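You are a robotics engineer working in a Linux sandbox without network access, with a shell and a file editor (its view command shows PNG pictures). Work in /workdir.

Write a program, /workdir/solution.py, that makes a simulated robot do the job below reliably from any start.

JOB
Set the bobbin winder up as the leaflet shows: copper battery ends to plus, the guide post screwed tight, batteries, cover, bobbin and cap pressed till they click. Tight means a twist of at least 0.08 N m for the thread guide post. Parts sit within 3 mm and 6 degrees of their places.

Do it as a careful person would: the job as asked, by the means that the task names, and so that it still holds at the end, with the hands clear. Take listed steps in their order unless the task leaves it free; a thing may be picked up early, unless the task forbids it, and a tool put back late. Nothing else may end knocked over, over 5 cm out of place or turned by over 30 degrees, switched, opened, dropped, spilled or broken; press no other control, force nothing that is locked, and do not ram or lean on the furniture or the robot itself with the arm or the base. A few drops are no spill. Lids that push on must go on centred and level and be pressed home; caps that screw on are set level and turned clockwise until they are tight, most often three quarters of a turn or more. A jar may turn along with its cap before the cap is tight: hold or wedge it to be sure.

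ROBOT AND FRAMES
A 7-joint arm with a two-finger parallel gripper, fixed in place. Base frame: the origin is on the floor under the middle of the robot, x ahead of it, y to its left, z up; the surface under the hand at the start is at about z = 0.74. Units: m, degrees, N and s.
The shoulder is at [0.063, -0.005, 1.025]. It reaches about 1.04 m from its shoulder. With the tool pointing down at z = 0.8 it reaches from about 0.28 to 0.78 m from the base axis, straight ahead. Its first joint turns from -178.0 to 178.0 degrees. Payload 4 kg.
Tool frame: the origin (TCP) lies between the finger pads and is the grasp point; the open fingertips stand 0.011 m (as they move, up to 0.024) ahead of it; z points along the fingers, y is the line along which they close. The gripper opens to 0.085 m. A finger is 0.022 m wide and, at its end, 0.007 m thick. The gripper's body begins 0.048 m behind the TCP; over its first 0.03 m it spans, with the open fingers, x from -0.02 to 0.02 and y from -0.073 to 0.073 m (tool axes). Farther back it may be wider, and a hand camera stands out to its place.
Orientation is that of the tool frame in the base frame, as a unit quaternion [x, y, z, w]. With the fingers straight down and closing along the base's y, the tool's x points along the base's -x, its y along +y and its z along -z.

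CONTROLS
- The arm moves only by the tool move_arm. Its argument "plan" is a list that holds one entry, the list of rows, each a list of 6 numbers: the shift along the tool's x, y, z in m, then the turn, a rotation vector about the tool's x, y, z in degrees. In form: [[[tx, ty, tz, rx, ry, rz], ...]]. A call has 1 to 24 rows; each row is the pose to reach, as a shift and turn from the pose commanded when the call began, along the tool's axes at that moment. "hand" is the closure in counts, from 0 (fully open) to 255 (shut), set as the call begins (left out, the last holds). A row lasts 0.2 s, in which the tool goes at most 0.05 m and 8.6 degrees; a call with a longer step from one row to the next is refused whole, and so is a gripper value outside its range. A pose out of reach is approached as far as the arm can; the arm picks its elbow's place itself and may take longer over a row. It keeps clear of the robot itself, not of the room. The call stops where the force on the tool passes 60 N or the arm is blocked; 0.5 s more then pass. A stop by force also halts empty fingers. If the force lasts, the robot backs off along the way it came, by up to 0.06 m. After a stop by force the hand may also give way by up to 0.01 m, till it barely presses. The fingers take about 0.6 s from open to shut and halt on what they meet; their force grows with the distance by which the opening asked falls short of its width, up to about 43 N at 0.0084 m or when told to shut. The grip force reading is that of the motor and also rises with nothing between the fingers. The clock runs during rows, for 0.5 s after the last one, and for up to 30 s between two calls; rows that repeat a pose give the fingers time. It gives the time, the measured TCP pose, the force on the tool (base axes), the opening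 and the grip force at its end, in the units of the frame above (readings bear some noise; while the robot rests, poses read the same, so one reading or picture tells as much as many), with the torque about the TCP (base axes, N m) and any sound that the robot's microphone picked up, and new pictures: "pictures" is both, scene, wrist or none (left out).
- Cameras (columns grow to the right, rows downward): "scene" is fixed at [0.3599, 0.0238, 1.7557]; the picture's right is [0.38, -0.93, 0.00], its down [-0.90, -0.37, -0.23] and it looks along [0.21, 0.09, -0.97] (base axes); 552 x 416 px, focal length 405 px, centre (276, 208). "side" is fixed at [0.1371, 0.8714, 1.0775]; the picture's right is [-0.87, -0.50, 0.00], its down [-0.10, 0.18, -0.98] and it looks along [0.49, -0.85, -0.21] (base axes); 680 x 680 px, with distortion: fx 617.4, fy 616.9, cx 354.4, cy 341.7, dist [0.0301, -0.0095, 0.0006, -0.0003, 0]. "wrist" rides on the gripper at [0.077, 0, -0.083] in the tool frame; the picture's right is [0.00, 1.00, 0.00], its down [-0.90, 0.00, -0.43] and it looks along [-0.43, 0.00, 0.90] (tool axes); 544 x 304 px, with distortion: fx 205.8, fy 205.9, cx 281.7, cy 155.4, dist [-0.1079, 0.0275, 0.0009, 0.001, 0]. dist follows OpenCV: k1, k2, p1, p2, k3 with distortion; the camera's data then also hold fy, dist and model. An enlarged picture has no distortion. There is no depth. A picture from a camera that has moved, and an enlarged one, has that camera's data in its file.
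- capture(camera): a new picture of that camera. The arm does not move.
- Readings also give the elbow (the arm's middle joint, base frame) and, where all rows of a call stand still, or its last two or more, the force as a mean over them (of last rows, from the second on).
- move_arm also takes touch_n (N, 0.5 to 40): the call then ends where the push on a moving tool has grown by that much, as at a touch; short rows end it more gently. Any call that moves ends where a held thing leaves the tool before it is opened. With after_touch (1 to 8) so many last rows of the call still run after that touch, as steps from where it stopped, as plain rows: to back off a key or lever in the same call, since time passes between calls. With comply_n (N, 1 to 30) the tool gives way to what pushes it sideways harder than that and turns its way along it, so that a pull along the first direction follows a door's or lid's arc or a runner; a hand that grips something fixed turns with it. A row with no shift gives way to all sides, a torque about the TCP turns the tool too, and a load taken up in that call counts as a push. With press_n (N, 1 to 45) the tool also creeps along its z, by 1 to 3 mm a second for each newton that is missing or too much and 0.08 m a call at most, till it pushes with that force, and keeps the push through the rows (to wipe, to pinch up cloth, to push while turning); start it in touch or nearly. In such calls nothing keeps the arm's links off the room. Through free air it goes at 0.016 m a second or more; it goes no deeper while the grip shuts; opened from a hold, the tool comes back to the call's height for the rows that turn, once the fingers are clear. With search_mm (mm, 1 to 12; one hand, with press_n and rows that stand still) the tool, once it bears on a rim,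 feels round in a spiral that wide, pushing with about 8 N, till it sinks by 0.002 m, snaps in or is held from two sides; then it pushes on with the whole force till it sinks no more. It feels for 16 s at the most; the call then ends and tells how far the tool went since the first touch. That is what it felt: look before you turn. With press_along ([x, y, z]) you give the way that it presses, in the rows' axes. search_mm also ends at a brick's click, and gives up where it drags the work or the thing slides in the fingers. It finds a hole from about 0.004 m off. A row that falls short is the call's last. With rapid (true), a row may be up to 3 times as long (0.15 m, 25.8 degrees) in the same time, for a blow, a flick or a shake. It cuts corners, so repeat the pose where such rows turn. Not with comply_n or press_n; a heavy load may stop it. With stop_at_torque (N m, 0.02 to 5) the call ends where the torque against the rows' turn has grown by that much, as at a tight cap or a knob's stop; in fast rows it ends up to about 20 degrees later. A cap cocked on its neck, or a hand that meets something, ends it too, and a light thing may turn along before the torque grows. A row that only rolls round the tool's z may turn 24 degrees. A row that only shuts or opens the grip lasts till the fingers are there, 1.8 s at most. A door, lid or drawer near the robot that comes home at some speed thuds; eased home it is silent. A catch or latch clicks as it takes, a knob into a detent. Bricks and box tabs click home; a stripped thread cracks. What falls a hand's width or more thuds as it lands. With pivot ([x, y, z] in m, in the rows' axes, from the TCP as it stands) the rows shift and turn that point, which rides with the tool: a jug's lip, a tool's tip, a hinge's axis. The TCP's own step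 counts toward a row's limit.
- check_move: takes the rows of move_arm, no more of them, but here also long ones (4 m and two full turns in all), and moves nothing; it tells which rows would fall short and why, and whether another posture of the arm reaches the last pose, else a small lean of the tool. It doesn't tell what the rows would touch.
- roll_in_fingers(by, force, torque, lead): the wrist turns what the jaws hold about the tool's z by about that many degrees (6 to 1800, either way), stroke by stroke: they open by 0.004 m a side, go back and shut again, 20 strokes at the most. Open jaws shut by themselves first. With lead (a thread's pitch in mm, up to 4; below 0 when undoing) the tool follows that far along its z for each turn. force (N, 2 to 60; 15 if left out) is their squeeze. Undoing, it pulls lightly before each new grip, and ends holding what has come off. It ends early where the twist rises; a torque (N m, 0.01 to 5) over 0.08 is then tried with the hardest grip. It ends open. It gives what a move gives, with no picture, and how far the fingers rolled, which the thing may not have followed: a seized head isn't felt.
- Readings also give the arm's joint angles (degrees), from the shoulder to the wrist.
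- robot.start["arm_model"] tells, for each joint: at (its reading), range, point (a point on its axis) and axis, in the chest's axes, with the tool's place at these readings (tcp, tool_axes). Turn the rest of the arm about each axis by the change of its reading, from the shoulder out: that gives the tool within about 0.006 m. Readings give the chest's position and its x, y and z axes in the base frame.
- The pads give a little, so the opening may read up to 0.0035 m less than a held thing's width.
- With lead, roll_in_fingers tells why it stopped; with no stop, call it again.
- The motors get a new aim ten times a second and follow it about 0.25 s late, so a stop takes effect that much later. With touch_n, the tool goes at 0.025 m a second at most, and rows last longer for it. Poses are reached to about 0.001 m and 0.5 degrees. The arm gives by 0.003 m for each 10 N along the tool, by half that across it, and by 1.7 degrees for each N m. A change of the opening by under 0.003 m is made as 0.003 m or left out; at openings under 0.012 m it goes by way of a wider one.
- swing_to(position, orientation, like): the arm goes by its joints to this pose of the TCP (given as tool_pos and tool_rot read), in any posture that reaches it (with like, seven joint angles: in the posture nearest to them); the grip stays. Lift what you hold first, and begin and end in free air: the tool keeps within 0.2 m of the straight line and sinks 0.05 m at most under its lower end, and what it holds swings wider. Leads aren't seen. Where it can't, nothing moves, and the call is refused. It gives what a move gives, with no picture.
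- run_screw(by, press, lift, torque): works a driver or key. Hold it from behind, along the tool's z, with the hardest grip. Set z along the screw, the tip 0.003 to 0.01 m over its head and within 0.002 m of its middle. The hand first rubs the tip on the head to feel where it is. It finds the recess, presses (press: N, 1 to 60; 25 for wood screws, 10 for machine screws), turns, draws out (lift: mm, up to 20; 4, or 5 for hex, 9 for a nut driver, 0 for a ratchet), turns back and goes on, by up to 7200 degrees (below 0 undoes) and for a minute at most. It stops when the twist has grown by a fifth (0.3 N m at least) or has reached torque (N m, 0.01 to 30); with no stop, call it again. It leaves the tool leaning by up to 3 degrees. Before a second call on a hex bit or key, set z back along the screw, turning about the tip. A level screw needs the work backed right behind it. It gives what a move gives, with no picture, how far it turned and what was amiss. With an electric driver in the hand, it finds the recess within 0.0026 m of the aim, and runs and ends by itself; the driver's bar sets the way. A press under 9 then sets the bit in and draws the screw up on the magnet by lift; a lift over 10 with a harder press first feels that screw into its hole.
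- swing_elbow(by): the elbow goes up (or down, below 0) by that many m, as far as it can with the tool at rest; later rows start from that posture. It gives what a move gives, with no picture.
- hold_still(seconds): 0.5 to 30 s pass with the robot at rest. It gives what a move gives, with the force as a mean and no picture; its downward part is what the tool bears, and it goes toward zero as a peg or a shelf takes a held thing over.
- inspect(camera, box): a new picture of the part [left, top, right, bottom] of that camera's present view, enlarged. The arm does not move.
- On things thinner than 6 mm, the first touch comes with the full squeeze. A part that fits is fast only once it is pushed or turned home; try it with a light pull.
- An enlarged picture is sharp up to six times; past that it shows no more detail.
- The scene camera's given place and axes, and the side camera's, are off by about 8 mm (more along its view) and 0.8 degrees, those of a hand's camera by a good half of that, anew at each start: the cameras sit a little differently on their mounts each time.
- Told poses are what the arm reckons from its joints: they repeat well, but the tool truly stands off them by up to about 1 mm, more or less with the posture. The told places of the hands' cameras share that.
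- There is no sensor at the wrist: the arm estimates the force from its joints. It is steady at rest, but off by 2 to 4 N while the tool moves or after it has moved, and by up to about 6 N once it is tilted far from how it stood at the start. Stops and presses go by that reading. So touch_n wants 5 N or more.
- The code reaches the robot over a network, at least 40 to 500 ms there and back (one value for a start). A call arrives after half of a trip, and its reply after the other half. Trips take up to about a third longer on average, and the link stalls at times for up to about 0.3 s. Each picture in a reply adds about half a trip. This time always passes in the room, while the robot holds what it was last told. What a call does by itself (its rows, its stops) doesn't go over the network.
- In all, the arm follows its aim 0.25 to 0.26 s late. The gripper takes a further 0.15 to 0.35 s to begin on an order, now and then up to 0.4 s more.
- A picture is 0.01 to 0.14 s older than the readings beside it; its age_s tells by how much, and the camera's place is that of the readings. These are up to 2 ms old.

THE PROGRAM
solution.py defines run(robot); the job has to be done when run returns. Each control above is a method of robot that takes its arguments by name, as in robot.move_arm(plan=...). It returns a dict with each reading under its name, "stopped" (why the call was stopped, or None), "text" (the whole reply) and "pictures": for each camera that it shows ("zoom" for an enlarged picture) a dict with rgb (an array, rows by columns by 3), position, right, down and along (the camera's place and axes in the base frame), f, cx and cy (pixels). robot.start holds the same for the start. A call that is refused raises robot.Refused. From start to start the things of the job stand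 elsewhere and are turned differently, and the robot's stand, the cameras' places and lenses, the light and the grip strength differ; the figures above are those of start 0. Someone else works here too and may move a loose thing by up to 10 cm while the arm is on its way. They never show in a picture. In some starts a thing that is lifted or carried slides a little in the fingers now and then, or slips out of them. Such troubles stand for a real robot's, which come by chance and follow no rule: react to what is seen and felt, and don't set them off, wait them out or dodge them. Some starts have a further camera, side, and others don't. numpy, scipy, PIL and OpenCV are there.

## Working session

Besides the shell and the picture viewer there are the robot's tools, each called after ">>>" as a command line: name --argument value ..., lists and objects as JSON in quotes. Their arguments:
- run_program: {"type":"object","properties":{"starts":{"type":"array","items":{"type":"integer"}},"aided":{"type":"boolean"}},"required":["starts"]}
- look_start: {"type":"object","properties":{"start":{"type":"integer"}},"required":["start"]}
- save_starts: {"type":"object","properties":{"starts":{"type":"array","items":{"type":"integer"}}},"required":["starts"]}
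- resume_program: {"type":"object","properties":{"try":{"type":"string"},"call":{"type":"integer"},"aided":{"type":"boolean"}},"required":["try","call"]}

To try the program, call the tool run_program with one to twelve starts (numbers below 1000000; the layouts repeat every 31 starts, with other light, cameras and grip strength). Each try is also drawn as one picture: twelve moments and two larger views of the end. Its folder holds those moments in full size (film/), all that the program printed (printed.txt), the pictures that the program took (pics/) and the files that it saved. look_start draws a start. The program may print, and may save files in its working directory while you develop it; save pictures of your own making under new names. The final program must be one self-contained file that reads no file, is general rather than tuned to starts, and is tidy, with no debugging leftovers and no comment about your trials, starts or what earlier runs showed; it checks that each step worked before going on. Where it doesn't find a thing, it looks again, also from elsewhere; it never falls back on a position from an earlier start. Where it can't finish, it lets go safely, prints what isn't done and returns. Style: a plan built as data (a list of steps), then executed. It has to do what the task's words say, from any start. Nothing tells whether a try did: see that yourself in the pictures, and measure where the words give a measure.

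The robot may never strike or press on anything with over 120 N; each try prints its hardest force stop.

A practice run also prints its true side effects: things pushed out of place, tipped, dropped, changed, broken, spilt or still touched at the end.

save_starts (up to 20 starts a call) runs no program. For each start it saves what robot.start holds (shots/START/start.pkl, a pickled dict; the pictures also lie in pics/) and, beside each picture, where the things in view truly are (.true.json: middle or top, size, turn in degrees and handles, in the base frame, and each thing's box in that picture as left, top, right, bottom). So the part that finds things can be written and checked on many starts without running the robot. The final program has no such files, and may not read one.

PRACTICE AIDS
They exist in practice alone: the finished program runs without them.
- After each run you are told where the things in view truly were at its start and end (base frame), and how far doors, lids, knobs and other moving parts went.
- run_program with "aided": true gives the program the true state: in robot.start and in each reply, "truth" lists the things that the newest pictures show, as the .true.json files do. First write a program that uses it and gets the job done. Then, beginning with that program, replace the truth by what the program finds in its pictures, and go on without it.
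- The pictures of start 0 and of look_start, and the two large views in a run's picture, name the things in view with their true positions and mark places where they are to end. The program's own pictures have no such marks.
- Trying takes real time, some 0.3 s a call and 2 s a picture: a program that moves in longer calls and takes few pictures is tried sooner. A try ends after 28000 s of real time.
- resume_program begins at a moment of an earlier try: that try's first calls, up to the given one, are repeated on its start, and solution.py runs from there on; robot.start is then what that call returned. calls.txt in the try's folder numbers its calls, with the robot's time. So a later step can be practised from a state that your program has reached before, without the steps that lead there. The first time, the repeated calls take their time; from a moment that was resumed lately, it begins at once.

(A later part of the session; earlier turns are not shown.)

>>> run_program --starts '[31,36]' --aided true

```text
start 31: the program ran to its end; ended at 259 s after 254 calls; force stops 1, the hardest at 60 N; side effects: bw cell0 is still touched; picture: runs/015_start31/film.png
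truly, at the start (base frame, m): bobbin winder middle [0.651, 0.1, 0.791], turned 93.0 degrees; winding spool middle [0.482, 0.33, 0.761], turned -88.0 degrees; battery middle [0.563, -0.07, 0.756], turned -90.0 degrees; battery middle [0.613, -0.07, 0.756], turned -90.0 degrees; battery cover middle [0.479, 0.0, 0.752], turned 8.0 degrees; thread guide post middle [0.523, 0.211, 0.76], turned 43.0 degrees; empty bobbin middle [0.792, 0.28, 0.746], turned -134.0 degrees; spool cap middle [0.489, 0.146, 0.748], turned -125.0 degrees; bobbin winder board middle [0.637, 0.12, 0.746], turned -90.0 degrees
truly, at the end (base frame, m): bobbin winder middle [0.651, 0.105, 0.791], turned 94.0 degrees; winding spool middle [0.482, 0.33, 0.761], turned -88.0 degrees; battery middle [0.363, 0.155, 0.861], turned -50.0 degrees; battery middle [0.614, -0.07, 0.756], turned -90.0 degrees; battery cover middle [0.479, 0.0, 0.752], turned 8.0 degrees; thread guide post middle [0.525, 0.209, 0.76], turned -57.0 degrees; empty bobbin middle [0.792, 0.28, 0.746], turned -134.0 degrees; spool cap middle [0.489, 0.146, 0.748], turned -125.0 degrees; bobbin winder board middle [0.638, 0.121, 0.746], turned -90.0 degrees
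press the first battery in, copper end to plus: stopped in row 6: the held thing left the tool; the commanded pose is now the measured one
press the first battery in, copper end to plus: stopped in row 6: the held thing left the tool; the commanded pose is now the measured one
press the first battery in, copper end to plus: stopped in row 10: the force on the tool passed its limit at 60 N (the readings are from after the stop); the commanded pose is now the measured one
press the first battery in, copper end to plus: the battery is not on its seat
press the first battery in, copper end to plus: the battery was not found
press the first battery in, copper end to plus: the battery was not found
Stopped: the battery was not found.
Not done: press the first battery in, copper end to plus; press the second battery in, copper end to plus; press the cover on; screw the guide post tight; press the bobbin on its spindle; put the spool on its pin; press the cap on

start 36: the program ran to its end; ended at 213 s after 143 calls; force stops 0; side effects: none; picture: runs/015_start36/film.png
truly, at the start (base frame, m): bobbin winder middle [0.565, 0.2, 0.791], turned -90.0 degrees; winding spool middle [0.469, 0.396, 0.77], turned -126.0 degrees; battery middle [0.51, 0.011, 0.756], turned -90.0 degrees; battery middle [0.56, 0.01, 0.756], turned -90.0 degrees; battery cover middle [0.682, 0.046, 0.761], turned 132.0 degrees; thread guide post middle [0.723, 0.238, 0.751], turned 17.0 degrees; empty bobbin middle [0.475, 0.117, 0.755], turned 77.0 degrees; spool cap middle [0.426, 0.16, 0.748], turned 30.0 degrees; bobbin winder board middle [0.585, 0.2, 0.746], turned -90.0 degrees
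truly, at the end (base frame, m): bobbin winder middle [0.565, 0.201, 0.791], turned -90.0 degrees; winding spool middle [0.469, 0.396, 0.77], turned -126.0 degrees; battery middle [0.58, 0.152, 0.791], turned -91.0 degrees; battery middle [0.554, 0.153, 0.791], turned -90.0 degrees; battery cover middle [0.567, 0.152, 0.791], turned -91.0 degrees; thread guide post middle [0.723, 0.238, 0.751], turned 17.0 degrees; empty bobbin middle [0.476, 0.117, 0.755], turned 77.0 degrees; spool cap middle [0.426, 0.16, 0.748], turned 30.0 degrees; bobbin winder board middle [0.585, 0.2, 0.746], turned -90.0 degrees; bobbin winder leaflet middle [0.855, 0.37, 0.873], turned -88.0 degrees; teal t-shirt middle [0.797, -0.221, 0.768], its own corners (two of the hem, then the upper outer ends) [[0.734, -0.203, 0.742], [0.763, -0.29, 0.742], [0.793, -0.317, 0.741], [0.753, -0.138, 0.741]], the middle of its top edge [0.897, -0.242, 0.742], 20% lying open
screw the guide post tight: the post cannot be reached
screw the guide post tight: the post cannot be reached
screw the guide post tight: the post cannot be reached
screw the guide post tight: the post cannot be reached
screw the guide post tight: the post cannot be reached
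screw the guide post tight: the post cannot be reached
Stopped: the post cannot be reached.
Not done: screw the guide post tight; press the bobbin on its spindle; put the spool on its pin; press the cap on
```

```bash
cd /workdir && wc -l src/*.py exp/dev.py && cat dev.sh && cat src/10_geom.py src/20_vision.py
```

```text
   95 src/10_geom.py
  174 src/20_vision.py
   86 src/25_fit.py
   45 src/30_models.py
   55 src/35_kinds.py
  153 src/40_arm.py
  114 src/50_room.py
  186 src/60_pilot.py
  304 src/70_job.py
   87 exp/dev.py
 1299 total
cat src/*.py exp/dev.py > solution.py; python3 -m pyflakes solution.py 2>/dev/null; python3 -c "import solution"
"""Sets up the bobbin winder: batteries, cover, guide post, bobbin, spool and cap.

Every thing is a small painted model that is fitted to the hand camera's pictures. The same models tell which
grasps and routes are clear. PLAN, near the end, lists the steps; Job carries them out and checks each.
"""
import functools
import itertools
from dataclasses import dataclass

import cv2
import numpy as np
from scipy.spatial.transform import Rotation

MM = 0.001
X, Y, Z = np.eye(3)


class Trouble(Exception):
    """Something did not go as it should."""


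# ---------------------------------------------------------------- geometry

def unit(v):
    v = np.asarray(v, float)
    return v / np.maximum(np.linalg.norm(v, axis=-1, keepdims=True), 1e-12)


def rotation(vector):
    """The matrix of a rotation vector in degrees."""
    return cv2.Rodrigues(np.radians(vector))[0]


def turn(axis, degrees):
    return rotation(unit(axis) * degrees)


def turn_of(R):
    """The rotation vector of a matrix, in degrees."""
    return Rotation.from_matrix(R).as_rotvec(degrees=True)


def angle(a, b):
    return float(np.degrees(np.arccos(np.clip(unit(a) @ unit(b), -1, 1))))


def heading(v):
    return float(np.degrees(np.arctan2(v[1], v[0])))


def wrap(degrees):
    return (degrees + 180) % 360 - 180


def align(a, b):
    """The smallest rotation that takes direction a to direction b."""
    axis = np.cross(a, b)
    if np.linalg.norm(axis) < 1e-9:
        axis = np.cross(a, X if abs(a[0]) < 0.9 else Y)
    return turn(axis, angle(a, b))


def grid(middle, half_x, half_y, pitch):
    """Points on a level rectangle about a pose."""
    xs, ys = (np.arange(-(half // pitch), half // pitch + 1) * pitch for half in (half_x, half_y))
    return middle(np.stack(np.meshgrid(xs, ys, 0), -1).reshape(-1, 3))


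class Pose:
    """A rigid placement: position p and axes R."""

    def __init__(self, p=(0, 0, 0), R=None):
        self.p = np.array(p, float)
        self.R = np.eye(3) if R is None else np.array(R, float)

    def __matmul__(self, other):
        return Pose(self(other.p), self.R @ other.R)

    def __call__(self, points):
        return np.asarray(points) @ self.R.T + self.p

    @property
    def inv(self):
        return Pose(-self.R.T @ self.p, self.R.T)

    @property
    def axis(self):
        return self.R[:, 2]

    def moved(self, shift):
        return Pose(self.p + shift, self.R)

    def turned(self, R, about=None):
        about = self.p if about is None else about
        return Pose(about + R @ (self.p - about), R @ self.R)


# ---------------------------------------------------------------- shapes and their outlines in a picture

# Each paint is the mix of log red, green and blue in which it stands out from what is around it.
PAINTS = {
    "ground": (0, 0, 0), "chrome": (0, 0, 0), "teal": (-1, 0.6, 0.4), "blue": (-1, 0, 1),
    "copper": (1, -0.2, -0.8), "red": (1.2, -1.4, 0.2), "black": (-0.33, -0.33, -0.33),
    "white": (-0.3, 0, 0.8), "steel": (-1, 0, 1.2), "mat": (1, -2, 1),
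}
PAINT_NAMES = list(PAINTS)
PAINT_MIX = np.array(list(PAINTS.values()), np.float32)
CHROME = PAINT_NAMES.index("chrome")


def lathe(paint, *profile, at=(0, 0)):
    """A convex turned piece from (radius, height) pairs in mm."""
    a = np.linspace(0, 2 * np.pi, 48, endpoint=False)
    rings = [np.c_[at[0] + r * np.cos(a), at[1] + r * np.sin(a), np.full_like(a, z)] for r, z in profile]
    return np.vstack(rings) * MM, PAINT_NAMES.index(paint), max(r for r, _ in profile) * MM


def block(paint, xs, ys, zs, rounding=0.0):
    """A box piece from its ranges in mm, with rounded edges if asked."""
    low, high = np.sort([xs, ys, zs]).T
    signs = np.array(list(itertools.product((-1, 1), repeat=3)))
    corners = (low + high) / 2 + signs * ((high - low) / 2 - rounding)
    if rounding:
        octant = unit([v for v in itertools.product(range(5), repeat=3) if sum(v) == 4])
        corners = (corners[:, None] + rounding * signs[:, None] * octant).reshape(-1, 3)
    return corners * MM, PAINT_NAMES.index(paint), rounding * MM


class Shape:
    """A thing as a union of painted convex pieces that are stacked along its z."""

    def __init__(self, *pieces):
        self.pieces = pieces
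        clouds, paints, roundings = zip(*pieces)
        self.points = np.vstack(clouds)
        self.first = np.cumsum([0] + [len(cloud) for cloud in clouds])
        self.paints = np.array(paints + (0,))
        self.roundings = np.array(roundings)
        self.low = np.array([cloud.min(0) for cloud in clouds])
        self.high = np.array([cloud.max(0) for cloud in clouds])
        self.bounds = self.low.min(0), self.high.max(0)
        self.radius = np.linalg.norm(self.points, axis=1).max()

    def resting(self, spot, R):
        """The pose in which the shape, turned by R, rests on a spot."""
        return Pose(spot - Z * (self.points @ R[2]).min(), R)

    def distances(self, points):
        """How far each point (rows) is from each piece (columns); below zero inside."""
        def outside(a, b):
            return np.hypot(np.maximum(a, 0), np.maximum(b, 0)) + np.minimum(np.maximum(a, b), 0)

        x, y, z = np.moveaxis(np.abs(points[:, None] - (self.low + self.high) / 2) - (self.high - self.low) / 2, -1, 0)
        return outside(outside(x + self.roundings, y + self.roundings) - self.roundings, z)

    def outline(self, pose, view, spacing):
        """Points along the paint borders that the view shows, about `spacing` pixels apart."""
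        eye = pose.inv(view.camera.p)
        gap = np.abs(np.clip(eye, self.low, self.high) - eye)
        order = np.lexsort((-np.hypot(gap[:, 0], gap[:, 1]), -gap[:, 2].round(6)))
        pixels, depth = view.project(pose(self.points))
        pixels = np.clip(pixels, -5000, 5000)
        labels = np.full(view.size[::-1], -1, np.int16)
        rows = []
        for k in order if depth.min() > 0.02 else ():
            own = pixels[self.first[k]:self.first[k + 1]].astype(np.float32)
            hull = self.first[k] + cv2.convexHull(own, returnPoints=False)[:, 0]
            cv2.fillConvexPoly(labels, (pixels[hull] * 16).round().astype(np.int32), int(k), shift=4)
            after = np.roll(hull, -1)
            ends = np.cumsum(np.linalg.norm(pixels[after] - pixels[hull], axis=1))
            at = np.arange(spacing / 2, ends[-1], spacing)
            i = np.searchsorted(ends, at)
            begin = np.r_[0, ends][i]
            rows.append(np.c_[np.full(len(at), k), hull[i], after[i], (at - begin) / (ends[i] - begin)])
        rows = np.vstack(rows) if rows else np.zeros((0, 4))
        piece, a, b = rows[:, :3].astype(int).T
        local = self.points[a] + rows[:, 3:] * (self.points[b] - self.points[a])
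        pixel, _ = view.project(pose(local))
        normal = unit(pixels[b] - pixels[a])[:, ::-1] * (1, -1)
        inner, outer = (labels[tuple(np.clip((pixel + side * normal).round().astype(int), 0,
                                             np.array(view.size) - 1).T[::-1])] for side in (-1.5, 1.5))
        keep = (inner == piece) & (self.paints[outer] != self.paints[piece]) & view.shows(pose(local))
        paints = self.paints[piece], self.paints[outer]
        mix = PAINT_MIX[paints[0]] - PAINT_MIX[paints[1]]
        mix[(paints[0] == CHROME) & (paints[1] == 0)] = 0
        return Outline(local[keep], pixel[keep], normal[keep], mix[keep], rows[keep])


class Outline:
    """Border points: place on the shape, pixel, outward normal and the colour step to expect."""

    def __init__(self, local, pixel, normal, mix, rows):
        self.local, self.pixel, self.normal, self.mix, self.rows = local, pixel, normal, mix, rows

    def __len__(self):
        return len(self.local)


class View:
    """An enlarged picture. `mount` is the camera's error; `blocks` are (pose, low, high) boxes in front of it."""

    def __init__(self, picture, mount=None, blocks=()):
        self.rgb = cv2.GaussianBlur(np.asarray(picture["rgb"], np.float32), (0, 0), 0.7)
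        self.size = self.rgb.shape[1::-1]
        axes = Rotation.from_matrix(np.c_[picture["right"], picture["down"], picture["along"]]).as_matrix()
        self.told = Pose(picture["position"], axes)
        self.mount = mount or Pose()
        self.f = picture["f"]
        self.centre = np.array([picture["cx"], picture["cy"]]) - 0.5
        self.blocks = blocks

    @property
    def camera(self):
        return self.told @ self.mount

    def project(self, points):
        seen = self.camera.inv(points)
        depth = seen[..., 2]
        return seen[..., :2] / np.maximum(depth, 1e-3)[..., None] * self.f + self.centre, depth

    def on_level(self, pixel, height):
        """Where the ray through a pixel meets a level plane."""
        camera = self.camera
        ray = camera.R @ np.r_[(pixel - self.centre) / self.f, 1]
        return camera.p + ray * (height - camera.p[2]) / ray[2]

    def scale(self, point):
        """Pixels per metre at a point."""
        return self.f / max(self.project(point)[1], 0.02)

    def shows(self, points):
        """Which points are in the picture and not behind a block."""
        pixel, depth = self.project(points)
        free = (depth > 0) & np.all((pixel > 3) & (pixel < np.array(self.size) - 4), axis=-1)
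        for pose, low, high in self.blocks:
            eye = pose.inv(self.camera.p)
            ray = pose.inv(points) - eye + 1e-9
            t0, t1 = (low - eye) / ray, (high - eye) / ray
            enter, leave = np.minimum(t0, t1).max(-1), np.maximum(t0, t1).min(-1)
            free &= ~((enter < leave) & (enter < 1) & (leave > 0))
        return free

    def sample(self, pixels):
        pixels = pixels.astype(np.float32)
        return cv2.remap(self.rgb, pixels[..., 0], pixels[..., 1], cv2.INTER_LINEAR, borderMode=cv2.BORDER_REPLICATE)

    def edges(self, outline, reach):
        """Look up to `reach` pixels along each normal for the expected step: its offset and how clear it is."""
        pad = 3
        n = int(np.ceil(reach)) + pad
        steps = np.arange(-n, n + 1)
        line = outline.pixel[:, None] + steps[None, :, None] * outline.normal[:, None]
        along = outline.normal[:, None, ::-1] * (1, -1)
        colours = sum(self.sample(line + s * along) for s in (-1.5, 0, 1.5)) / 3
        logs = np.log(colours + 10)
        drop = logs[:, :-4] - logs[:, 4:]
        step = np.einsum("ijk,ik->ij", drop, outline.mix)
        plain = ~outline.mix.any(1)
        step[plain] = 0.4 * np.linalg.norm(drop[plain], axis=-1)
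        peak = (step[:, 1:-1] >= step[:, :-2]) & (step[:, 1:-1] > step[:, 2:])
        near = np.exp(-0.5 * (steps[pad:-pad] / max(reach, 2)) ** 2)
        merit = np.where(peak, np.sqrt(np.clip(step[:, 1:-1], 0, 0.6)), 0) * near
        best = merit.argmax(1) + pad
        each = np.arange(len(best))
        clear = np.where(merit.max(1) > 0, np.clip((step[each, best - 2] - 0.03) / 0.12, 0, 1), 0)
        around = colours[each[:, None], best[:, None] + np.arange(-pad, pad + 1)]
        slope = np.maximum(np.einsum("ijk,ik->ij", np.diff(around, axis=1), around[:, -1] - around[:, 0]), 0) ** 2
        fine = slope @ np.arange(0.5 - pad, pad) / (slope.sum(1) + 1e-9)
        return steps[best] + fine, clear
```

```bash
cd /workdir && cat src/25_fit.py src/30_models.py src/35_kinds.py
```

```text
def scan(shape, turns, spots, view, blur):
    """How well a view bears out the shape in each of the turns (rows), resting on each of the spots (columns)."""
    middle = spots.mean(0)
    sigma = max(0.8, blur * view.scale(middle))
    logs = cv2.GaussianBlur(np.log(view.rgb + 10), (0, 0), sigma)
    slopes = [cv2.Sobel(logs, -1, dx, 1 - dx, scale=0.32 * np.hypot(sigma, 1)) for dx in (1, 0)]
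    scores = np.zeros((len(turns), len(spots)))
    for k, R in enumerate(turns):
        pose = shape.resting(middle, R)
        outline = shape.outline(pose, view, max(2.0, shape.radius * view.scale(middle) / 6))
        if len(outline) < 8:
            continue
        pixels = view.project((spots - middle)[:, None] + pose(outline.local))[0].astype(np.float32)
        drop = -sum(cv2.remap(slope, pixels, None, cv2.INTER_LINEAR) * normal[:, None].astype(np.float32)
                    for slope, normal in zip(slopes, outline.normal.T))
        step = np.einsum("ijk,jk->ij", drop, outline.mix)
        painted = outline.mix.any(1)
        step[:, ~painted] = 0.3 * np.abs(drop[:, ~painted].sum(-1))
        weight = np.where(painted, 1, 0.4)
        votes = np.tanh(step / 0.2) * weight / weight.sum()
        lopsided = np.linalg.norm(votes @ (outline.normal - weight @ outline.normal / weight.sum()), axis=1)
        scores[k] = votes.sum(1) - lopsided
    return scores


def support(shape, pose, views):
    """The share of the shape's borders that the views bear out."""
    shares = []
    for view in views:
        scale = view.scale(pose.p) * MM
        outline = shape.outline(pose, view, 4)
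        if len(outline) < 12:
            return 0.0
        slack = max(1.2, 0.3 * scale)
        offset, clear = view.edges(outline, 2 * slack)
        weight = np.where(outline.mix.any(1), 1, 0.4)
        shares.append(weight @ (clear * np.exp(-0.5 * (offset / slack) ** 2)) / weight.sum())
    return float(np.mean(shares))


def fit(shape, pose, views, reaches, give=(0.02, 0.02, 0.02, 30, 30, 30), frame=None, anchor=None, mount=False):
    """Move a shape till its borders lie on the edges in the views.

    `reaches` are the search widths of the rounds in mm. `give` is how far the pose may leave `anchor`
    (three shifts in m, three turns in degrees) along the axes `frame`. With `mount`, the error of the hand
    camera's mounting is found along with the pose and left in the views.
    """
    anchor = anchor or pose
    frame = np.eye(3) if frame is None else frame
    prior = np.zeros((12, 12))
    prior[:6, :6] = np.kron(np.eye(2), frame.T) / np.r_[give[:3], np.radians(give[3:])][:, None]
    prior[6:, 6:] = np.diag([1 / 0.005] * 3 + [1 / 0.01] * 3) * (1 if mount else 1e6)
    for reach in reaches:
        matches = []
        for view in views:
            pixels = max(2.0, reach * MM * view.scale(pose.p))
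            outline = shape.outline(pose, view, 5)
            if len(outline):
                offset, clear = view.edges(outline, pixels)
                matches.append((view, outline, outline.pixel + offset[:, None] * outline.normal, clear, pixels))
        for _ in range(4):
            own = views[0].mount
            state = np.r_[pose.p - anchor.p, np.radians(turn_of(pose.R @ anchor.R.T)), own.p, np.radians(turn_of(own.R))]
            state[6:] *= mount
            H, g = prior.T @ prior, prior.T @ prior @ state
            for view, outline, found, clear, pixels in matches:
                points, camera = pose(outline.local), view.camera
                pixel, depth = view.project(points)
                miss = np.sum((pixel - found) * outline.normal, axis=1)
                pull = np.c_[outline.normal * view.f, -np.sum((pixel - view.centre) * outline.normal, axis=1)]
                pull /= np.maximum(depth, 0.02)[:, None]
                world = pull @ camera.R.T
                J = np.c_[world, np.cross(points - pose.p, world), -pull, -np.cross(camera.inv(points), pull)]
                soft = max(0.7, pixels / 4)
                weight = clear / (1 + (miss / soft) ** 2) / (4 * soft ** 2)
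                H += J.T @ (J * weight[:, None])
                g += J.T @ (miss * weight)
            step = -np.linalg.solve(H, g)
            pose = Pose(pose.p + step[:3], Rotation.from_rotvec(step[3:6]).as_matrix() @ pose.R)
            if mount:
                own = own @ Pose(step[6:9], Rotation.from_rotvec(step[9:]).as_matrix())
                for view in views:
                    view.mount = own
    return pose


# ---------------------------------------------------------------- the winder and its parts (sizes in mm)

BAY, SPINDLE, STUD, PIN = (48, 2), (-12, -24), (-66, -26), (-52, 24)
SLOTS = (BAY[1] - 12.8, BAY[1] + 12.8)


def winder_shape():
    """The winder; its origin is the middle of its deck, and x points to the battery bay."""
    x = BAY[0]
    pieces = [block("white", (-95, 95), (-50, 50), (-30, 0), 5.8),
              lathe("teal", (7.9, 0), (7.9, 7.4), at=SPINDLE),
              lathe("chrome", (3, 7.4), (3, 17.7), (1.8, 19.7), at=SPINDLE),
              lathe("chrome", (7.1, 0), (7.1, 2.9), at=STUD),
              lathe("chrome", (2.6, 2.9), (2.6, 10), (2, 11), at=STUD),
              lathe("chrome", (3, 0), (3, 52), (1.7, 54), at=PIN)]
    for side, y in zip((-1, 1), SLOTS):
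        pieces += [block("black", (x + side * 26.5, x + side * 30), (BAY[1] - 23.8, BAY[1] + 23.8), (0, 15.6)),
                   block("black", (x - 14, x + 1.7), (y - 7, y + 7), (0.1, 0.1)),
                   block("copper", (x + 1.7, x + 14), (y - 7, y + 7), (0.1, 0.1)),
                   block("white", (x + 4.5, x + 11.5), (y - 1, y + 1), (0.2, 0.2)),
                   block("white", (x + 7, x + 9), (y - 3.5, y + 3.5), (0.2, 0.2)),
                   block("white", (x - 11.2, x - 4.8), (y - 1, y + 1), (0.2, 0.2))]
        for end in (-1, 1):
            span = (x + end * 15.1, x + end * 20.9)
            pieces.append(block("chrome", span, (y - 7.6, y + 7.6), (0, 3.7)))
            pieces += [block("black", span, (y + s * 7.6, y + s * 10.6), (0, 11.3)) for s in (-1, 1)]
    return Shape(*pieces)


WINDER = winder_shape()
BATTERY = Shape(lathe("blue", (6.6, -25), (7.2, -24.4), (7.2, 11)), lathe("copper", (7.2, 11), (7.2, 23.5), (6.4, 24.3)))
COVER = Shape(block("teal", (-34, 34), (-27.6, 27.6), (-13.2, 12.5), 3.4))
POST = Shape(lathe("chrome", (7, -16), (7, -7)), lathe("chrome", (7, -7), (10, -4.8), (3, -2.8)),
             lathe("chrome", (3, -1.9), (10, 0.1)), lathe("black", (10, 0.1), (11, 2.6), (11, 16)))
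BOBBIN = Shape(lathe("steel", (10.35, -4.9)), lathe("steel", (4.3, -4.9), (4.3, 5.8)), lathe("steel", (10.35, 5.85)),
               lathe("black", (3.2, 5.9)))
SPOOL = Shape(lathe("black", (3.6, -21.1)), lathe("white", (16, -21), (16, -18)), lathe("red", (15, -18), (15, 18)),
              lathe("white", (16, 18), (16, 21)), lathe("black", (3.6, 21.1)))
CAP = Shape(lathe("teal", (15, -8), (15, -6.2), (8.6, -3.9)), lathe("teal", (8.6, -3.9), (8.2, 7), (7.2, 8)),
            lathe("black", (3.2, 8.1)))
MAT = Shape(block("mat", (-120, 120), (-270, 270), (-9, 0)))
LEAFLET = Shape(block("white", (0, 2), (-210, 210), (0, 282)))
SHIRT = Shape(lathe("teal", (95, 0), (95, 25), (50, 70)))


@dataclass(frozen=True, eq=False)
class Kind:
    """What is known beforehand of a kind of thing; lengths are in mm.

    rests: the ways it may lie, as (tilt, first heading, last heading) from the mat's heading.
    grain: the pitch at which it is searched for. berth: extra room that the hand gives it.
    widths: its width between the fingers, across its y and, for a box, across its x.
    grip: where on its z it is taken. bite: how far the fingertips go past that point.
    depth: how far below that point the pads may reach when it stands upright.
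    slack: by how much the fingers open to let it go.
    """
    shape: Shape
    rests: tuple
    grain: float
    berth: float = 0
    widths: tuple = ()
    grip: float = 0
    bite: float = 0
    depth: float = 99
    slack: float = 8

    def turns(self, pitch, ahead):
        """The orientations to try in a search."""
        step = np.clip(np.degrees(1.5 * pitch / self.shape.radius), 2, 30)
        return np.array([turn(Z, ahead + swing) @ turn(Y, tilt) for tilt, first, last in self.rests
                         for swing in np.arange(first, last + 1e-6, step)])

    def spins(self):
        """The turns about its own z that leave it as it was."""
        return [Pose(R=turn(Z, a)) for a in range(0, 360, 180 if len(self.widths) > 1 else 15)]

    def grasp(self, width, slant):
        """The tool's pose in the thing's axes, slanted from its z, with the fingers closing across its y."""
        R = DOWN @ turn(Y, slant)
        corner = self.bite * np.cos(np.radians(slant)) + 11 * abs(np.sin(np.radians(slant)))
        rise = max(0, corner - self.depth) if abs(slant) < 70 else 0
        tool = Pose((self.grip + rise) * MM * Z + R[:, 2] * (self.bite * MM - fingertip(width * MM)), R)
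        return tool if width == self.widths[0] else Pose(R=turn(Z, 90)) @ tool


UPRIGHT = (0, 0, 0)
KINDS = {
    "mat": Kind(MAT, ((0, -90, 90),), 12),
    "leaflet": Kind(LEAFLET, ((20, -24, 24),), 8, berth=6),
    "shirt": Kind(SHIRT, (UPRIGHT,), 20),
    "winder": Kind(WINDER, ((0, 0, 359),), 7),
    "battery": Kind(BATTERY, ((90, 0, 359),), 5, berth=-2.5, widths=(14.4,), bite=4, slack=4),
    "cover": Kind(COVER, ((0, 0, 179),), 6, widths=(55.2, 68), bite=4),
    "post": Kind(POST, (UPRIGHT, (90, 0, 359), (115, 0, 359), (180, 0, 0)), 4, widths=(21.6,), grip=9, bite=6.5),
    "bobbin": Kind(BOBBIN, (UPRIGHT, (35, 0, 359), (90, 0, 179)), 4, widths=(20.2,), bite=3.3, depth=3.8),
    "spool": Kind(SPOOL, (UPRIGHT, (90, 0, 179)), 5, widths=(31.4,), grip=10, bite=8),
    "cap": Kind(CAP, (UPRIGHT, (35, 0, 359), (115, 0, 359), (180, 0, 0)), 4, widths=(16.4,), grip=3, bite=5, depth=6),
}
```

```bash
cd /workdir && cat src/40_arm.py src/50_room.py
```

```text
# ---------------------------------------------------------------- the arm and its hand camera

SHOULDER = np.array([0.06, 0, 1.025])
UPPER_ARM, FOREARM, WRIST_TO_TCP = 0.4208, 0.3143, 0.3095
WIDE_OPEN = 0.0853
DOWN = np.diag([-1.0, 1, -1])


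def fingertip(width):
    """How far the fingertips stand ahead of the TCP at an opening."""
    splay = 0.0371 - (0.085 - width) / 2
    return 0.0107 + 0.95 * (np.sqrt(0.0568 ** 2 - splay ** 2) - 0.043)


def finger_boxes(width):
    """The fingers and their links as (low, high) boxes in the tool's axes."""
    tip, half = fingertip(width) / MM, width / 2 / MM
    sections = [(11, half, half + 8, tip - 5, tip), (11, half, half + 10.5, tip - 12, tip - 5),
                (11, half, half + 13, tip - 38, tip - 12), (14, half, half + 31, tip - 56, tip - 38),
                (20, half, max(half + 31, 64), -95, tip - 56)]
    return [np.sort([(-x, side * y0, z0), (x, side * y1, z1)], axis=0) * MM
            for x, y0, y1, z0, z1 in sections for side in (-1, 1)]


BODY_BOXES = np.array([[(-20, -38, -95), (20, 38, -48)], [(-42, -42, -360), (42, 42, -95)],
                       [(-55, -20, -118), (-26, 20, -80)], [(38, -15, -125), (96, 15, -79)],
                       [(30, -49, -158), (76, 49, -134)]]) * MM


@functools.lru_cache(maxsize=None)
def hand_points(millimetres):
    """Points on the surface of the hand at an opening, closer together near the fingertips."""
    clouds = []
    for low, high in [*finger_boxes(millimetres * MM), *BODY_BOXES]:
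        spacing = np.interp(-high[2], (0, 0.04, 0.1), (0.004, 0.007, 0.016))
        lines = [np.linspace(a, b, 2 + int((b - a) / spacing)) for a, b in zip(low, high)]
        points = np.stack(np.meshgrid(*lines), -1).reshape(-1, 3)
        clouds.append(points[np.any((points == low) | (points == high), axis=1)])
    return np.vstack(clouds)


def outward(point):
    """The level direction from the shoulder to a point."""
    return unit((point - SHOULDER) * (1, 1, 0))


def stance(pose):
    """A tool pose as position, lean and roll. The roll is nil with the camera on the far side."""
    lean = align(-Z, pose.axis)
    return np.r_[pose.p, turn_of(lean)[:2], wrap(heading(lean.T @ pose.R[:, 0]) - heading(outward(pose.p)))]


def between(start, goal, step, degrees=8):
    """Evenly spaced tool poses up to a goal, rolling the way that keeps the last joint off its stops."""
    def pose_at(s):
        return Pose(s[:3], rotation([s[3], s[4], 0]) @ turn(Z, s[5] + heading(outward(s[:3])) + 180) @ DOWN)

    a, b = stance(start), stance(goal)
    rough = [pose_at(s) for s in np.linspace(a, b, 9)]
    swing = 8 * max(np.linalg.norm(turn_of(p.R.T @ q.R)) for p, q in zip(rough, rough[1:]))
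    count = int(max(np.linalg.norm(goal.p - start.p) / step, swing / degrees)) + 1
    return [pose_at(s) for s in np.linspace(a, b, count + 1)[1:]]


def strain(pose, allowance=0.0):
    """How awkward a tool pose is for the arm: about 1 is much, and infinite is too much."""
    wrist = pose.p - WRIST_TO_TCP * pose.axis - SHOULDER
    span, tilt = np.linalg.norm(wrist), angle(pose.axis, -Z)
    if not 0.29 - 0.02 * allowance < span < 0.728 + 0.005 * allowance or tilt > 66 + 5 * allowance:
        return np.inf
    ahead = (UPPER_ARM ** 2 - FOREARM ** 2 + span ** 2) / (2 * span)
    elbow = ahead * wrist / span + np.sqrt(UPPER_ARM ** 2 - ahead ** 2) * unit(Z - wrist * wrist[2] / span ** 2)
    bend, roll = angle(wrist - elbow, pose.axis), abs(stance(pose)[5])
    if bend > 108 + 6 * allowance or roll > 145 + 15 * allowance:
        return np.inf
    return ((tilt / 60) ** 2 + (roll / 145) ** 4 + 0.1 * (roll / 145) ** 2
            + 0.5 * (max(0, span - 0.69) / 0.04) ** 2 + (max(0, 30 - bend) / 30) ** 2)


class Arm:
    """The robot's controls in terms of poses. Rows start from the measured pose, which takes out its lag."""

    def __init__(self, robot):
        self.robot = robot
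        self.clicks = 0
        self.read(robot.start)
        self.lens = robot.start["pictures"]["wrist"]
        self.eye = self.pose.inv @ View(self.lens).told
        self.mount = Pose()

    def read(self, reply):
        self.pose = Pose(reply["tool_pos"], Rotation.from_quat(reply["tool_rot"]).as_matrix())
        self.width = reply["width"]
        self.clicks += "snap" in reply["text"]
        return reply

    def follow(self, poses, **options):
        """Go through poses. Tells whether a touch that was asked for ended the move."""
        for first in range(0, len(poses), 22):
            steps = [self.pose.inv @ pose for pose in poses[first:first + 22]]
            rows = [np.r_[step.p, turn_of(step.R)].tolist() for step in steps + steps[-1:]]
            reply = self.read(self.robot.move_arm(plan=[rows], **options))
            if "as much as was asked" in (reply["stopped"] or ""):
                return True
            if reply["stopped"] or "out of reach" in reply["text"]:
                raise Trouble(reply["stopped"] or "a pose was out of reach")
        return False

    def move(self, goal, step=0.03):
        self.follow(between(self.pose, goal, step))

    def feel(self, goal, force, step=0.002):
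        """Creep toward a goal till the push has grown by `force`. Tells whether it has."""
        step = max(step, np.linalg.norm(goal.p - self.pose.p) / 21.5)
        return self.follow(between(self.pose, goal, step), touch_n=force)

    def jaws(self, width):
        counts = int(np.clip(round(255 * (1 - width / WIDE_OPEN)), 0, 255))
        self.read(self.robot.move_arm(plan=[[[0] * 6] * 2], hand=counts))

    def twist(self, degrees, torque):
        """One clockwise stroke on a screw head, ending open. Tells whether the twist rose to `torque`."""
        reply = self.read(self.robot.roll_in_fingers(by=degrees, force=25, torque=torque, lead=1.3))
        return "twist" in (reply["stopped"] or "")

    def unwind(self, goal):
        """Swing to a pose, with the elbow up and the wrist in the middle of its ranges."""
        like = [heading(outward(goal.p)), 0, 0, 100, 0, 50, 0]
        quaternion = Rotation.from_matrix(goal.R).as_quat()
        self.read(self.robot.swing_to(position=goal.p.tolist(), orientation=quaternion.tolist(), like=like))

    def aimed(self, target, distance, tilt, side=0):
        """The tool pose that shows a target well above the fingers in the picture."""
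        R = turn(Z, heading(outward(target)) + side + 180) @ DOWN @ turn(Y, tilt)
        ray = R @ self.eye.R @ unit([0, -0.22, 1])
        return Pose(target - distance * ray - R @ self.eye.p, R)

    def look(self, point=None, size=None):
        """The hand camera's whole view, or the part of it that shows `size` metres about a point."""
        whole = np.array(self.lens["rgb"].shape[1::-1], float)
        middle, half = whole / 2, whole / 2
        if point is not None:
            seen = (self.pose @ self.eye @ self.mount).inv(point)
            ray = seen[:2] / seen[2]
            k1, k2 = self.lens["dist"][:2]
            middle = ray * (1 + k1 * (ray @ ray) + k2 * (ray @ ray) ** 2) * self.lens["f"]
            half = half * np.clip(size / seen[2] * self.lens["f"] / whole[1], 1 / 6, 1)
            middle = np.clip(middle + (self.lens["cx"], self.lens["cy"]), half, whole - half)
        reply = self.robot.inspect(camera="wrist", box=np.r_[middle - half, middle + half].tolist())
        blocks = [(self.pose, low - 0.7 * MM, high + 0.7 * MM) for low, high in finger_boxes(self.width)]
        return View(reply["pictures"]["zoom"], self.mount, blocks)


# ---------------------------------------------------------------- what is on the table

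class Thing:
    """A thing on the table. Its pose is None while unknown; once mounted, `seat` is its pose on the winder."""

    def __init__(self, name):
        self.name, self.kind, self.shape = name, KINDS[name], KINDS[name].shape
        self.pose = self.seat = None
        self.fast = False


class Room:
    """The things as last seen: what they stand on, and how near the hand may come."""

    def __init__(self, part_names):
        self.table = 0.74
        self.mat, self.leaflet, self.shirt, self.winder = map(Thing, ("mat", "leaflet", "shirt", "winder"))
        self.parts = [Thing(name) for name in part_names]
        self.vacated = []  # where the batteries lay: their chocks stay there

    def known(self):
        """The things whose poses are known; mounted parts go where the winder goes."""
        for part in self.parts:
            if part.seat:
                part.pose = self.winder.pose and self.winder.pose @ part.seat
        return [t for t in (self.mat, self.leaflet, self.shirt, self.winder, *self.parts) if t.pose is not None]

    def ground(self, points, without=None):
        """The points set down on what is under them: the table, the mat or the winder's deck."""
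        heights = np.full(len(points), self.table)
        for base in (self.mat, self.winder):
            if base.pose is not None and base is not without:
                heights[np.all(np.abs(base.pose.inv(points)[:, :2]) < base.shape.high[0, :2], axis=1)] = base.pose.p[2]
        return np.c_[points[:, :2], heights]

    def gaps(self, points, without=()):
        """The distances from a cloud of points to the table and to each thing near it."""
        gaps = [points[:, 2].min() - self.table]
        for thing in self.known():
            if thing not in without:
                local = thing.pose.inv(points)
                low, high = thing.shape.bounds
                near = local[np.all((local > low - 0.025) & (local < high + 0.025), axis=1)]
                if len(near):
                    gaps.append(thing.shape.distances(near).min() - thing.kind.berth * MM)
        return np.array(gaps)

    def elbow_room(self, spots, without=()):
        """For each spot on the ground, the distance to the nearest thing that stands on the table or mat."""
        room = np.full(len(spots), 0.2)
        for thing in self.known():
            if thing is not self.mat and thing not in without:
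                room = np.minimum(room, thing.shape.distances(thing.pose.inv(spots + 0.006 * Z)).min(1))
        return room

    def looks(self, thing):
        """The shape that a thing shows; the winder's takes in the parts mounted on it."""
        if thing is not self.winder:
            return thing.shape
        return Shape(*WINDER.pieces, *((part.seat(points), paint, 0) for part in self.parts if part.seat
                                       for points, paint, _ in part.shape.pieces))

    def survey(self, thing, view, spots, pitch):
        """The orientations tried, and how well each fits the view at each spot."""
        ahead = heading(outward(spots.mean(0)) if self.mat.pose is None else self.mat.pose.R[:, 0])
        turns = thing.kind.turns(pitch, ahead)
        return turns, scan(self.looks(thing), turns, spots, view, 0.6 * pitch)

    def recognise(self, thing, views, spots, pitch):
        """A thing's best pose about the spots, with the support for it."""
        shape = self.looks(thing)
        spots = self.ground(spots, without=thing)
        turns, scores = self.survey(thing, views[0], spots, pitch)
        rank, found = scores.max(1), []
        tip = 10 if thing in self.parts else 0.3
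        give = (0.02, 0.02, 0.002 if len(views) == 1 else 0.005, tip, tip, 20)
        while len(found) < 4 and rank.max() >= 0.7 * scores.max() > 0:
            k = rank.argmax()
            pose = shape.resting(spots[scores[k].argmax()], turns[k])
            pose = fit(shape, pose, views, pitch / MM * np.array([2, 1.3, 0.7, 0.4, 0.25]), give)
            found.append((support(shape, pose, views), pose))
            rank[np.linalg.norm(turns - turns[k], axis=(1, 2)) < 0.6] = -1
        return max(found, key=lambda pair: pair[0], default=(0.0, None))

    def candidates(self, thing, view, count):
        """The likeliest places of a thing in a wide view, best first."""
        pitch = thing.kind.grain * MM
        spots = self.ground(grid(self.mat.pose, 0.29, 0.46, pitch), without=thing)
        spots = spots[view.shows(spots) & (self.elbow_room(spots) > 0.004)]
        if self.leaflet.pose is not None:
            behind = self.leaflet.pose.inv(spots)
            spots = spots[(behind[:, 0] < 0) | (np.abs(behind[:, 1]) > LEAFLET.high[0, 1])]
        off_mat = MAT.distances(self.mat.pose.inv(spots))[:, 0]
        scores = self.survey(thing, view, spots, pitch)[1].max(0) * np.interp(off_mat, (0.09, 0.2), (1, 0.6))
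        for _ in range(count):
            best = spots[scores.argmax()]
            yield best
            scores[np.linalg.norm(spots - best, axis=1) < max(0.02, 0.7 * thing.shape.radius)] = -1

    def free_spots(self, part):
        """Three roomy places on the mat, within easy reach, to set a part down."""
        spots = grid(self.mat.pose, 0.095, 0.245, 0.019)
        room = self.elbow_room(spots, (part,))
        for place in self.vacated:
            room = np.minimum(room, np.linalg.norm((spots - place)[:, :2], axis=1) - 0.02)
        reach = np.linalg.norm((spots - SHOULDER)[:, :2], axis=1)
        merit = np.where(room > part.shape.radius + 0.005, np.minimum(room, 0.08) - 0.2 * np.abs(reach - 0.55), -1)
        for _ in range(3):
            if merit.max() > -1:
                best = spots[merit.argmax()]
                yield best
                merit[np.linalg.norm(spots - best, axis=1) < 0.07] = -1
```

```bash
cd /workdir && cat src/60_pilot.py
```

```text
# ---------------------------------------------------------------- getting about and finding things

SURE, LIKELY = 0.6, 0.42  # support at which a search ends at once, and at which a thing counts as seen


class Hold:
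    """A part between the fingers: its pose in the tool's axes, and how the camera saw it when it was taken."""

    def __init__(self, part, pose, width):
        self.part, self.pose, self.width = part, pose, width
        self.seen = None

    @property
    def openings(self):
        return self.width, self.width + self.part.kind.slack * MM


class Pilot:
    """Moves the hand about clear of everything, and keeps the room's things measured."""

    def __init__(self, robot, part_names):
        self.arm, self.room = Arm(robot), Room(part_names)
        self.scene = View(robot.start["pictures"]["scene"])
        self.hold = None

    def awkwardness(self, tool, openings, without=(), least=1 * MM):
        """The arm's strain at a pose, plus a price for coming near things; infinite if it cannot be."""
        cost = strain(tool)
        if cost < np.inf:
            gaps = self.room.gaps(tool(np.vstack([hand_points(round(w / MM)) for w in openings])), without)
            cost += 0.4 * np.sum(np.maximum(0, 1 - (gaps - least) / 0.008) ** 2) if gaps.min() > least else np.inf
        return cost

    def travel(self, goal):
        """Go to a pose by the lowest and straightest route on which the hand and its load stay clear."""
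        start, cloud, without = self.arm.pose, hand_points(round(self.arm.width / MM)), ()
        if np.linalg.norm(goal.p - start.p) < 2 * MM and np.linalg.norm(turn_of(goal.R @ start.R.T)) < 1:
            return
        if self.hold:
            cloud, without = np.vstack([cloud, self.hold.pose(self.hold.part.shape.points)]), (self.hold.part,)

        def gap(pose):
            return self.room.gaps(pose(cloud), without).min()

        wanted = min(0.015, gap(start) - MM, gap(goal) - MM)
        for back, level in itertools.product((0, 0.06, 0.13), (0, 0.11, 0.14, 0.17, 0.21, 0.27)):
            vias = [pose.moved(Z * max(0, self.room.table + level - pose.p[2]) - back * outward(pose.p))
                    for pose in (start, goal)]
            route = [pose for a, b in zip([start, *vias], [*vias, goal]) for pose in between(a, b, 0.03)]
            if all(strain(pose, allowance=1) < np.inf and gap(pose) > wanted for pose in route):
                self.arm.follow(route[1:] if level == back == 0 else route)
                return
        raise Trouble("no clear route was found")

    def look(self, point, size, over_winder=False):
        """An enlarged view that knows what stands in its way."""
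        view = self.arm.look(point, size)
        if self.hold and over_winder:
            view.blocks.append((self.arm.pose @ self.hold.pose, *self.hold.part.shape.bounds))
        return view

    def close_views(self, target, size, distance=0.21):
        """Two views of a point from side by side."""
        pairs = []
        for tilt, side in itertools.product((18, 32, 46), (0, 35, -35, 70, -70)):
            middle = self.arm.aimed(target, distance, tilt, side)
            pairs.append([middle.moved(middle.R[:, 1] * shift) for shift in (-0.045, 0.045)])
        pair = min(pairs, key=lambda poses: sum(self.awkwardness(p, [self.arm.width], least=0.015) for p in poses))
        views = []
        for pose in sorted(pair, key=lambda p: np.linalg.norm(p.p - self.arm.pose.p)):
            self.travel(pose)
            views.append(self.look(target, size, over_winder=True))
        return views

    def vantages(self):
        """High poses that show all of the mat, its two ends, and what is in front of it."""
        mat = self.room.mat.pose
        for x, y, distance, tilt in ((0.03, 0, 0.47, 35), (0, 0.2, 0.36, 28), (0, -0.2, 0.36, 28), (-0.08, 0, 0.4, 15)):
            target = mat([x, y, 0])
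            side = np.clip(wrap(heading(mat.R[:, 0]) - heading(outward(target))), -40, 40)
            pose = self.arm.aimed(target, distance, tilt, side)
            if self.awkwardness(pose, [self.arm.width], least=0.02) < np.inf:
                yield pose

    def find_mat(self):
        """Look first where the scene camera looks, then to either side of that."""
        arm, room = self.arm, self.room
        hint = self.scene.on_level(self.scene.centre, room.table)
        arm.move(arm.pose.moved(Z * max(0, room.table + 0.36 - arm.pose.p[2])))
        for swing in (0, 35, -35, 70, -70):
            target = SHOULDER * (1, 1, 0) + 0.56 * turn(Z, swing) @ outward(hint) + room.table * Z
            arm.unwind(arm.aimed(target, 0.47, 35))
            score, pose = room.recognise(room.mat, [arm.look()], grid(Pose(target), 0.25, 0.25, 0.012), 0.012)
            if score > LIKELY:
                room.mat.pose = pose if pose.R[:, 0] @ outward(pose.p) > 0 else pose.turned(turn(Z, 180))
                return
        raise Trouble("the mat was not found")

    def map_surroundings(self):
        """Measure the mat, the leaflet behind it and the shirt beside it."""
        room = self.room
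        for vantage in self.vantages():
            self.travel(vantage)
            wide = self.arm.look()
            mat = room.mat.pose = fit(MAT, Pose((*room.mat.pose.p[:2], room.table + 0.009), room.mat.pose.R), [wide],
                                      (20, 12, 6, 3), give=(0.05, 0.05, 1e-4, 0.01, 0.01, 10))
            spots = room.ground(grid(mat, 0.4, 0.6, 0.02))
            scores = room.survey(room.shirt, wide, spots, 0.02)[1][0]
            room.shirt.pose = Pose(spots[scores.argmax()]) if scores.max() > 0.4 else room.shirt.pose
            behind = grid(mat.moved(0.2 * mat.R[:, 0]), 0.1, 0.25, 0.008)
            score, pose = room.recognise(room.leaflet, [wide], behind, 0.008)
            if score > SURE:
                room.leaflet.pose = pose
                return

    def calibrate(self):
        """Find how the hand camera sits on its mount, and the table's height, from views round the winder."""
        arm, winder, views = self.arm, self.room.winder, []
        for tilt, side in ((45, 0), (28, 65), (13, 0), (28, -65)):
            poses = [arm.aimed(winder.pose.p, 0.26, tilt + more, side * share) for more in (0, 12) for share in (1, 0.6)]
            self.travel(next(filter(lambda p: self.awkwardness(p, [arm.width], least=0.02) < np.inf, poses), arm.pose))
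            views.append(arm.look(winder.pose.p, 0.2))
            winder.pose = fit(WINDER, winder.pose, views, (8, 5, 3, 2, 1, 0.6), give=(0.02, 0.02, 0.02, 2, 2, 10),
                              mount=len(views) > 1)
            arm.mount = views[0].mount
        if support(WINDER, winder.pose, views) < LIKELY:
            raise Trouble("the views of the winder do not agree")
        foot = winder.pose.p[2] + WINDER.bounds[0][2]
        self.room.table = min(foot, foot - 0.009, key=lambda level: abs(level - self.room.table))

    def seek(self, thing, not_at=()):
        """Search the table for a thing, from one vantage after another."""
        thing.pose, pitch = None, thing.kind.grain * MM / 3
        for vantage in self.vantages():
            self.travel(vantage)
            best = (LIKELY, None)
            for spot in self.room.candidates(thing, self.arm.look(), 7):
                if all(np.linalg.norm((spot - place)[:2]) > 0.015 for place in not_at) and best[0] < SURE:
                    view = self.arm.look(spot, 2.2 * thing.shape.radius + 0.02)
                    found = self.room.recognise(thing, [view], grid(Pose(spot), 9 * pitch, 9 * pitch, pitch), pitch)
                    best = max(best, found, key=lambda pair: pair[0])
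            if best[1]:
                thing.pose = best[1]
                return
        raise Trouble(f"the {thing.name} was not found")

    def locate(self, thing):
        """Measure a thing from close by; search for it if it is not where it was last seen."""
        pitch, not_at = thing.kind.grain * MM / 3, []
        for _ in range(4):
            if thing.pose is None:
                self.seek(thing, not_at[1:])
            place = thing.pose.p
            views = self.close_views(place, 2 * thing.shape.radius + 0.035)
            score, pose = self.room.recognise(thing, views, grid(Pose(place), 0.02, 0.02, pitch), pitch)
            if score > LIKELY:
                flat = thing is not self.room.winder and angle(pose.axis, Z) < 4
                thing.pose = pose.turned(align(pose.axis, Z)) if flat else pose
                return
            thing.pose = None
            not_at.append(place)
        raise Trouble(f"the {thing.name} was not found")

    def confirm(self, thing, point, size):
        """Check in one view that a thing is still in its place, and touch its pose up. Tells whether it is."""
        shape, view = self.room.looks(thing), self.look(point, size, over_winder=True)
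        pose = fit(shape, thing.pose, [view], (4, 2.5, 1.5, 0.8, 0.5), give=(0.01, 0.01, 1e-4, 0.02, 0.02, 5))
        if support(shape, pose, [view]) < 0.35:
            return False
        thing.pose = pose
        return True

    def survey(self):
        """Find everything before anything is touched. A part that is missed is sought again at its step."""
        self.find_mat()
        self.map_surroundings()
        self.seek(self.room.winder)
        self.calibrate()
        self.map_surroundings()
        for part in sorted(self.room.parts, key=lambda part: -part.shape.radius):
            try:
                self.seek(part)
            except Trouble:
                continue
```

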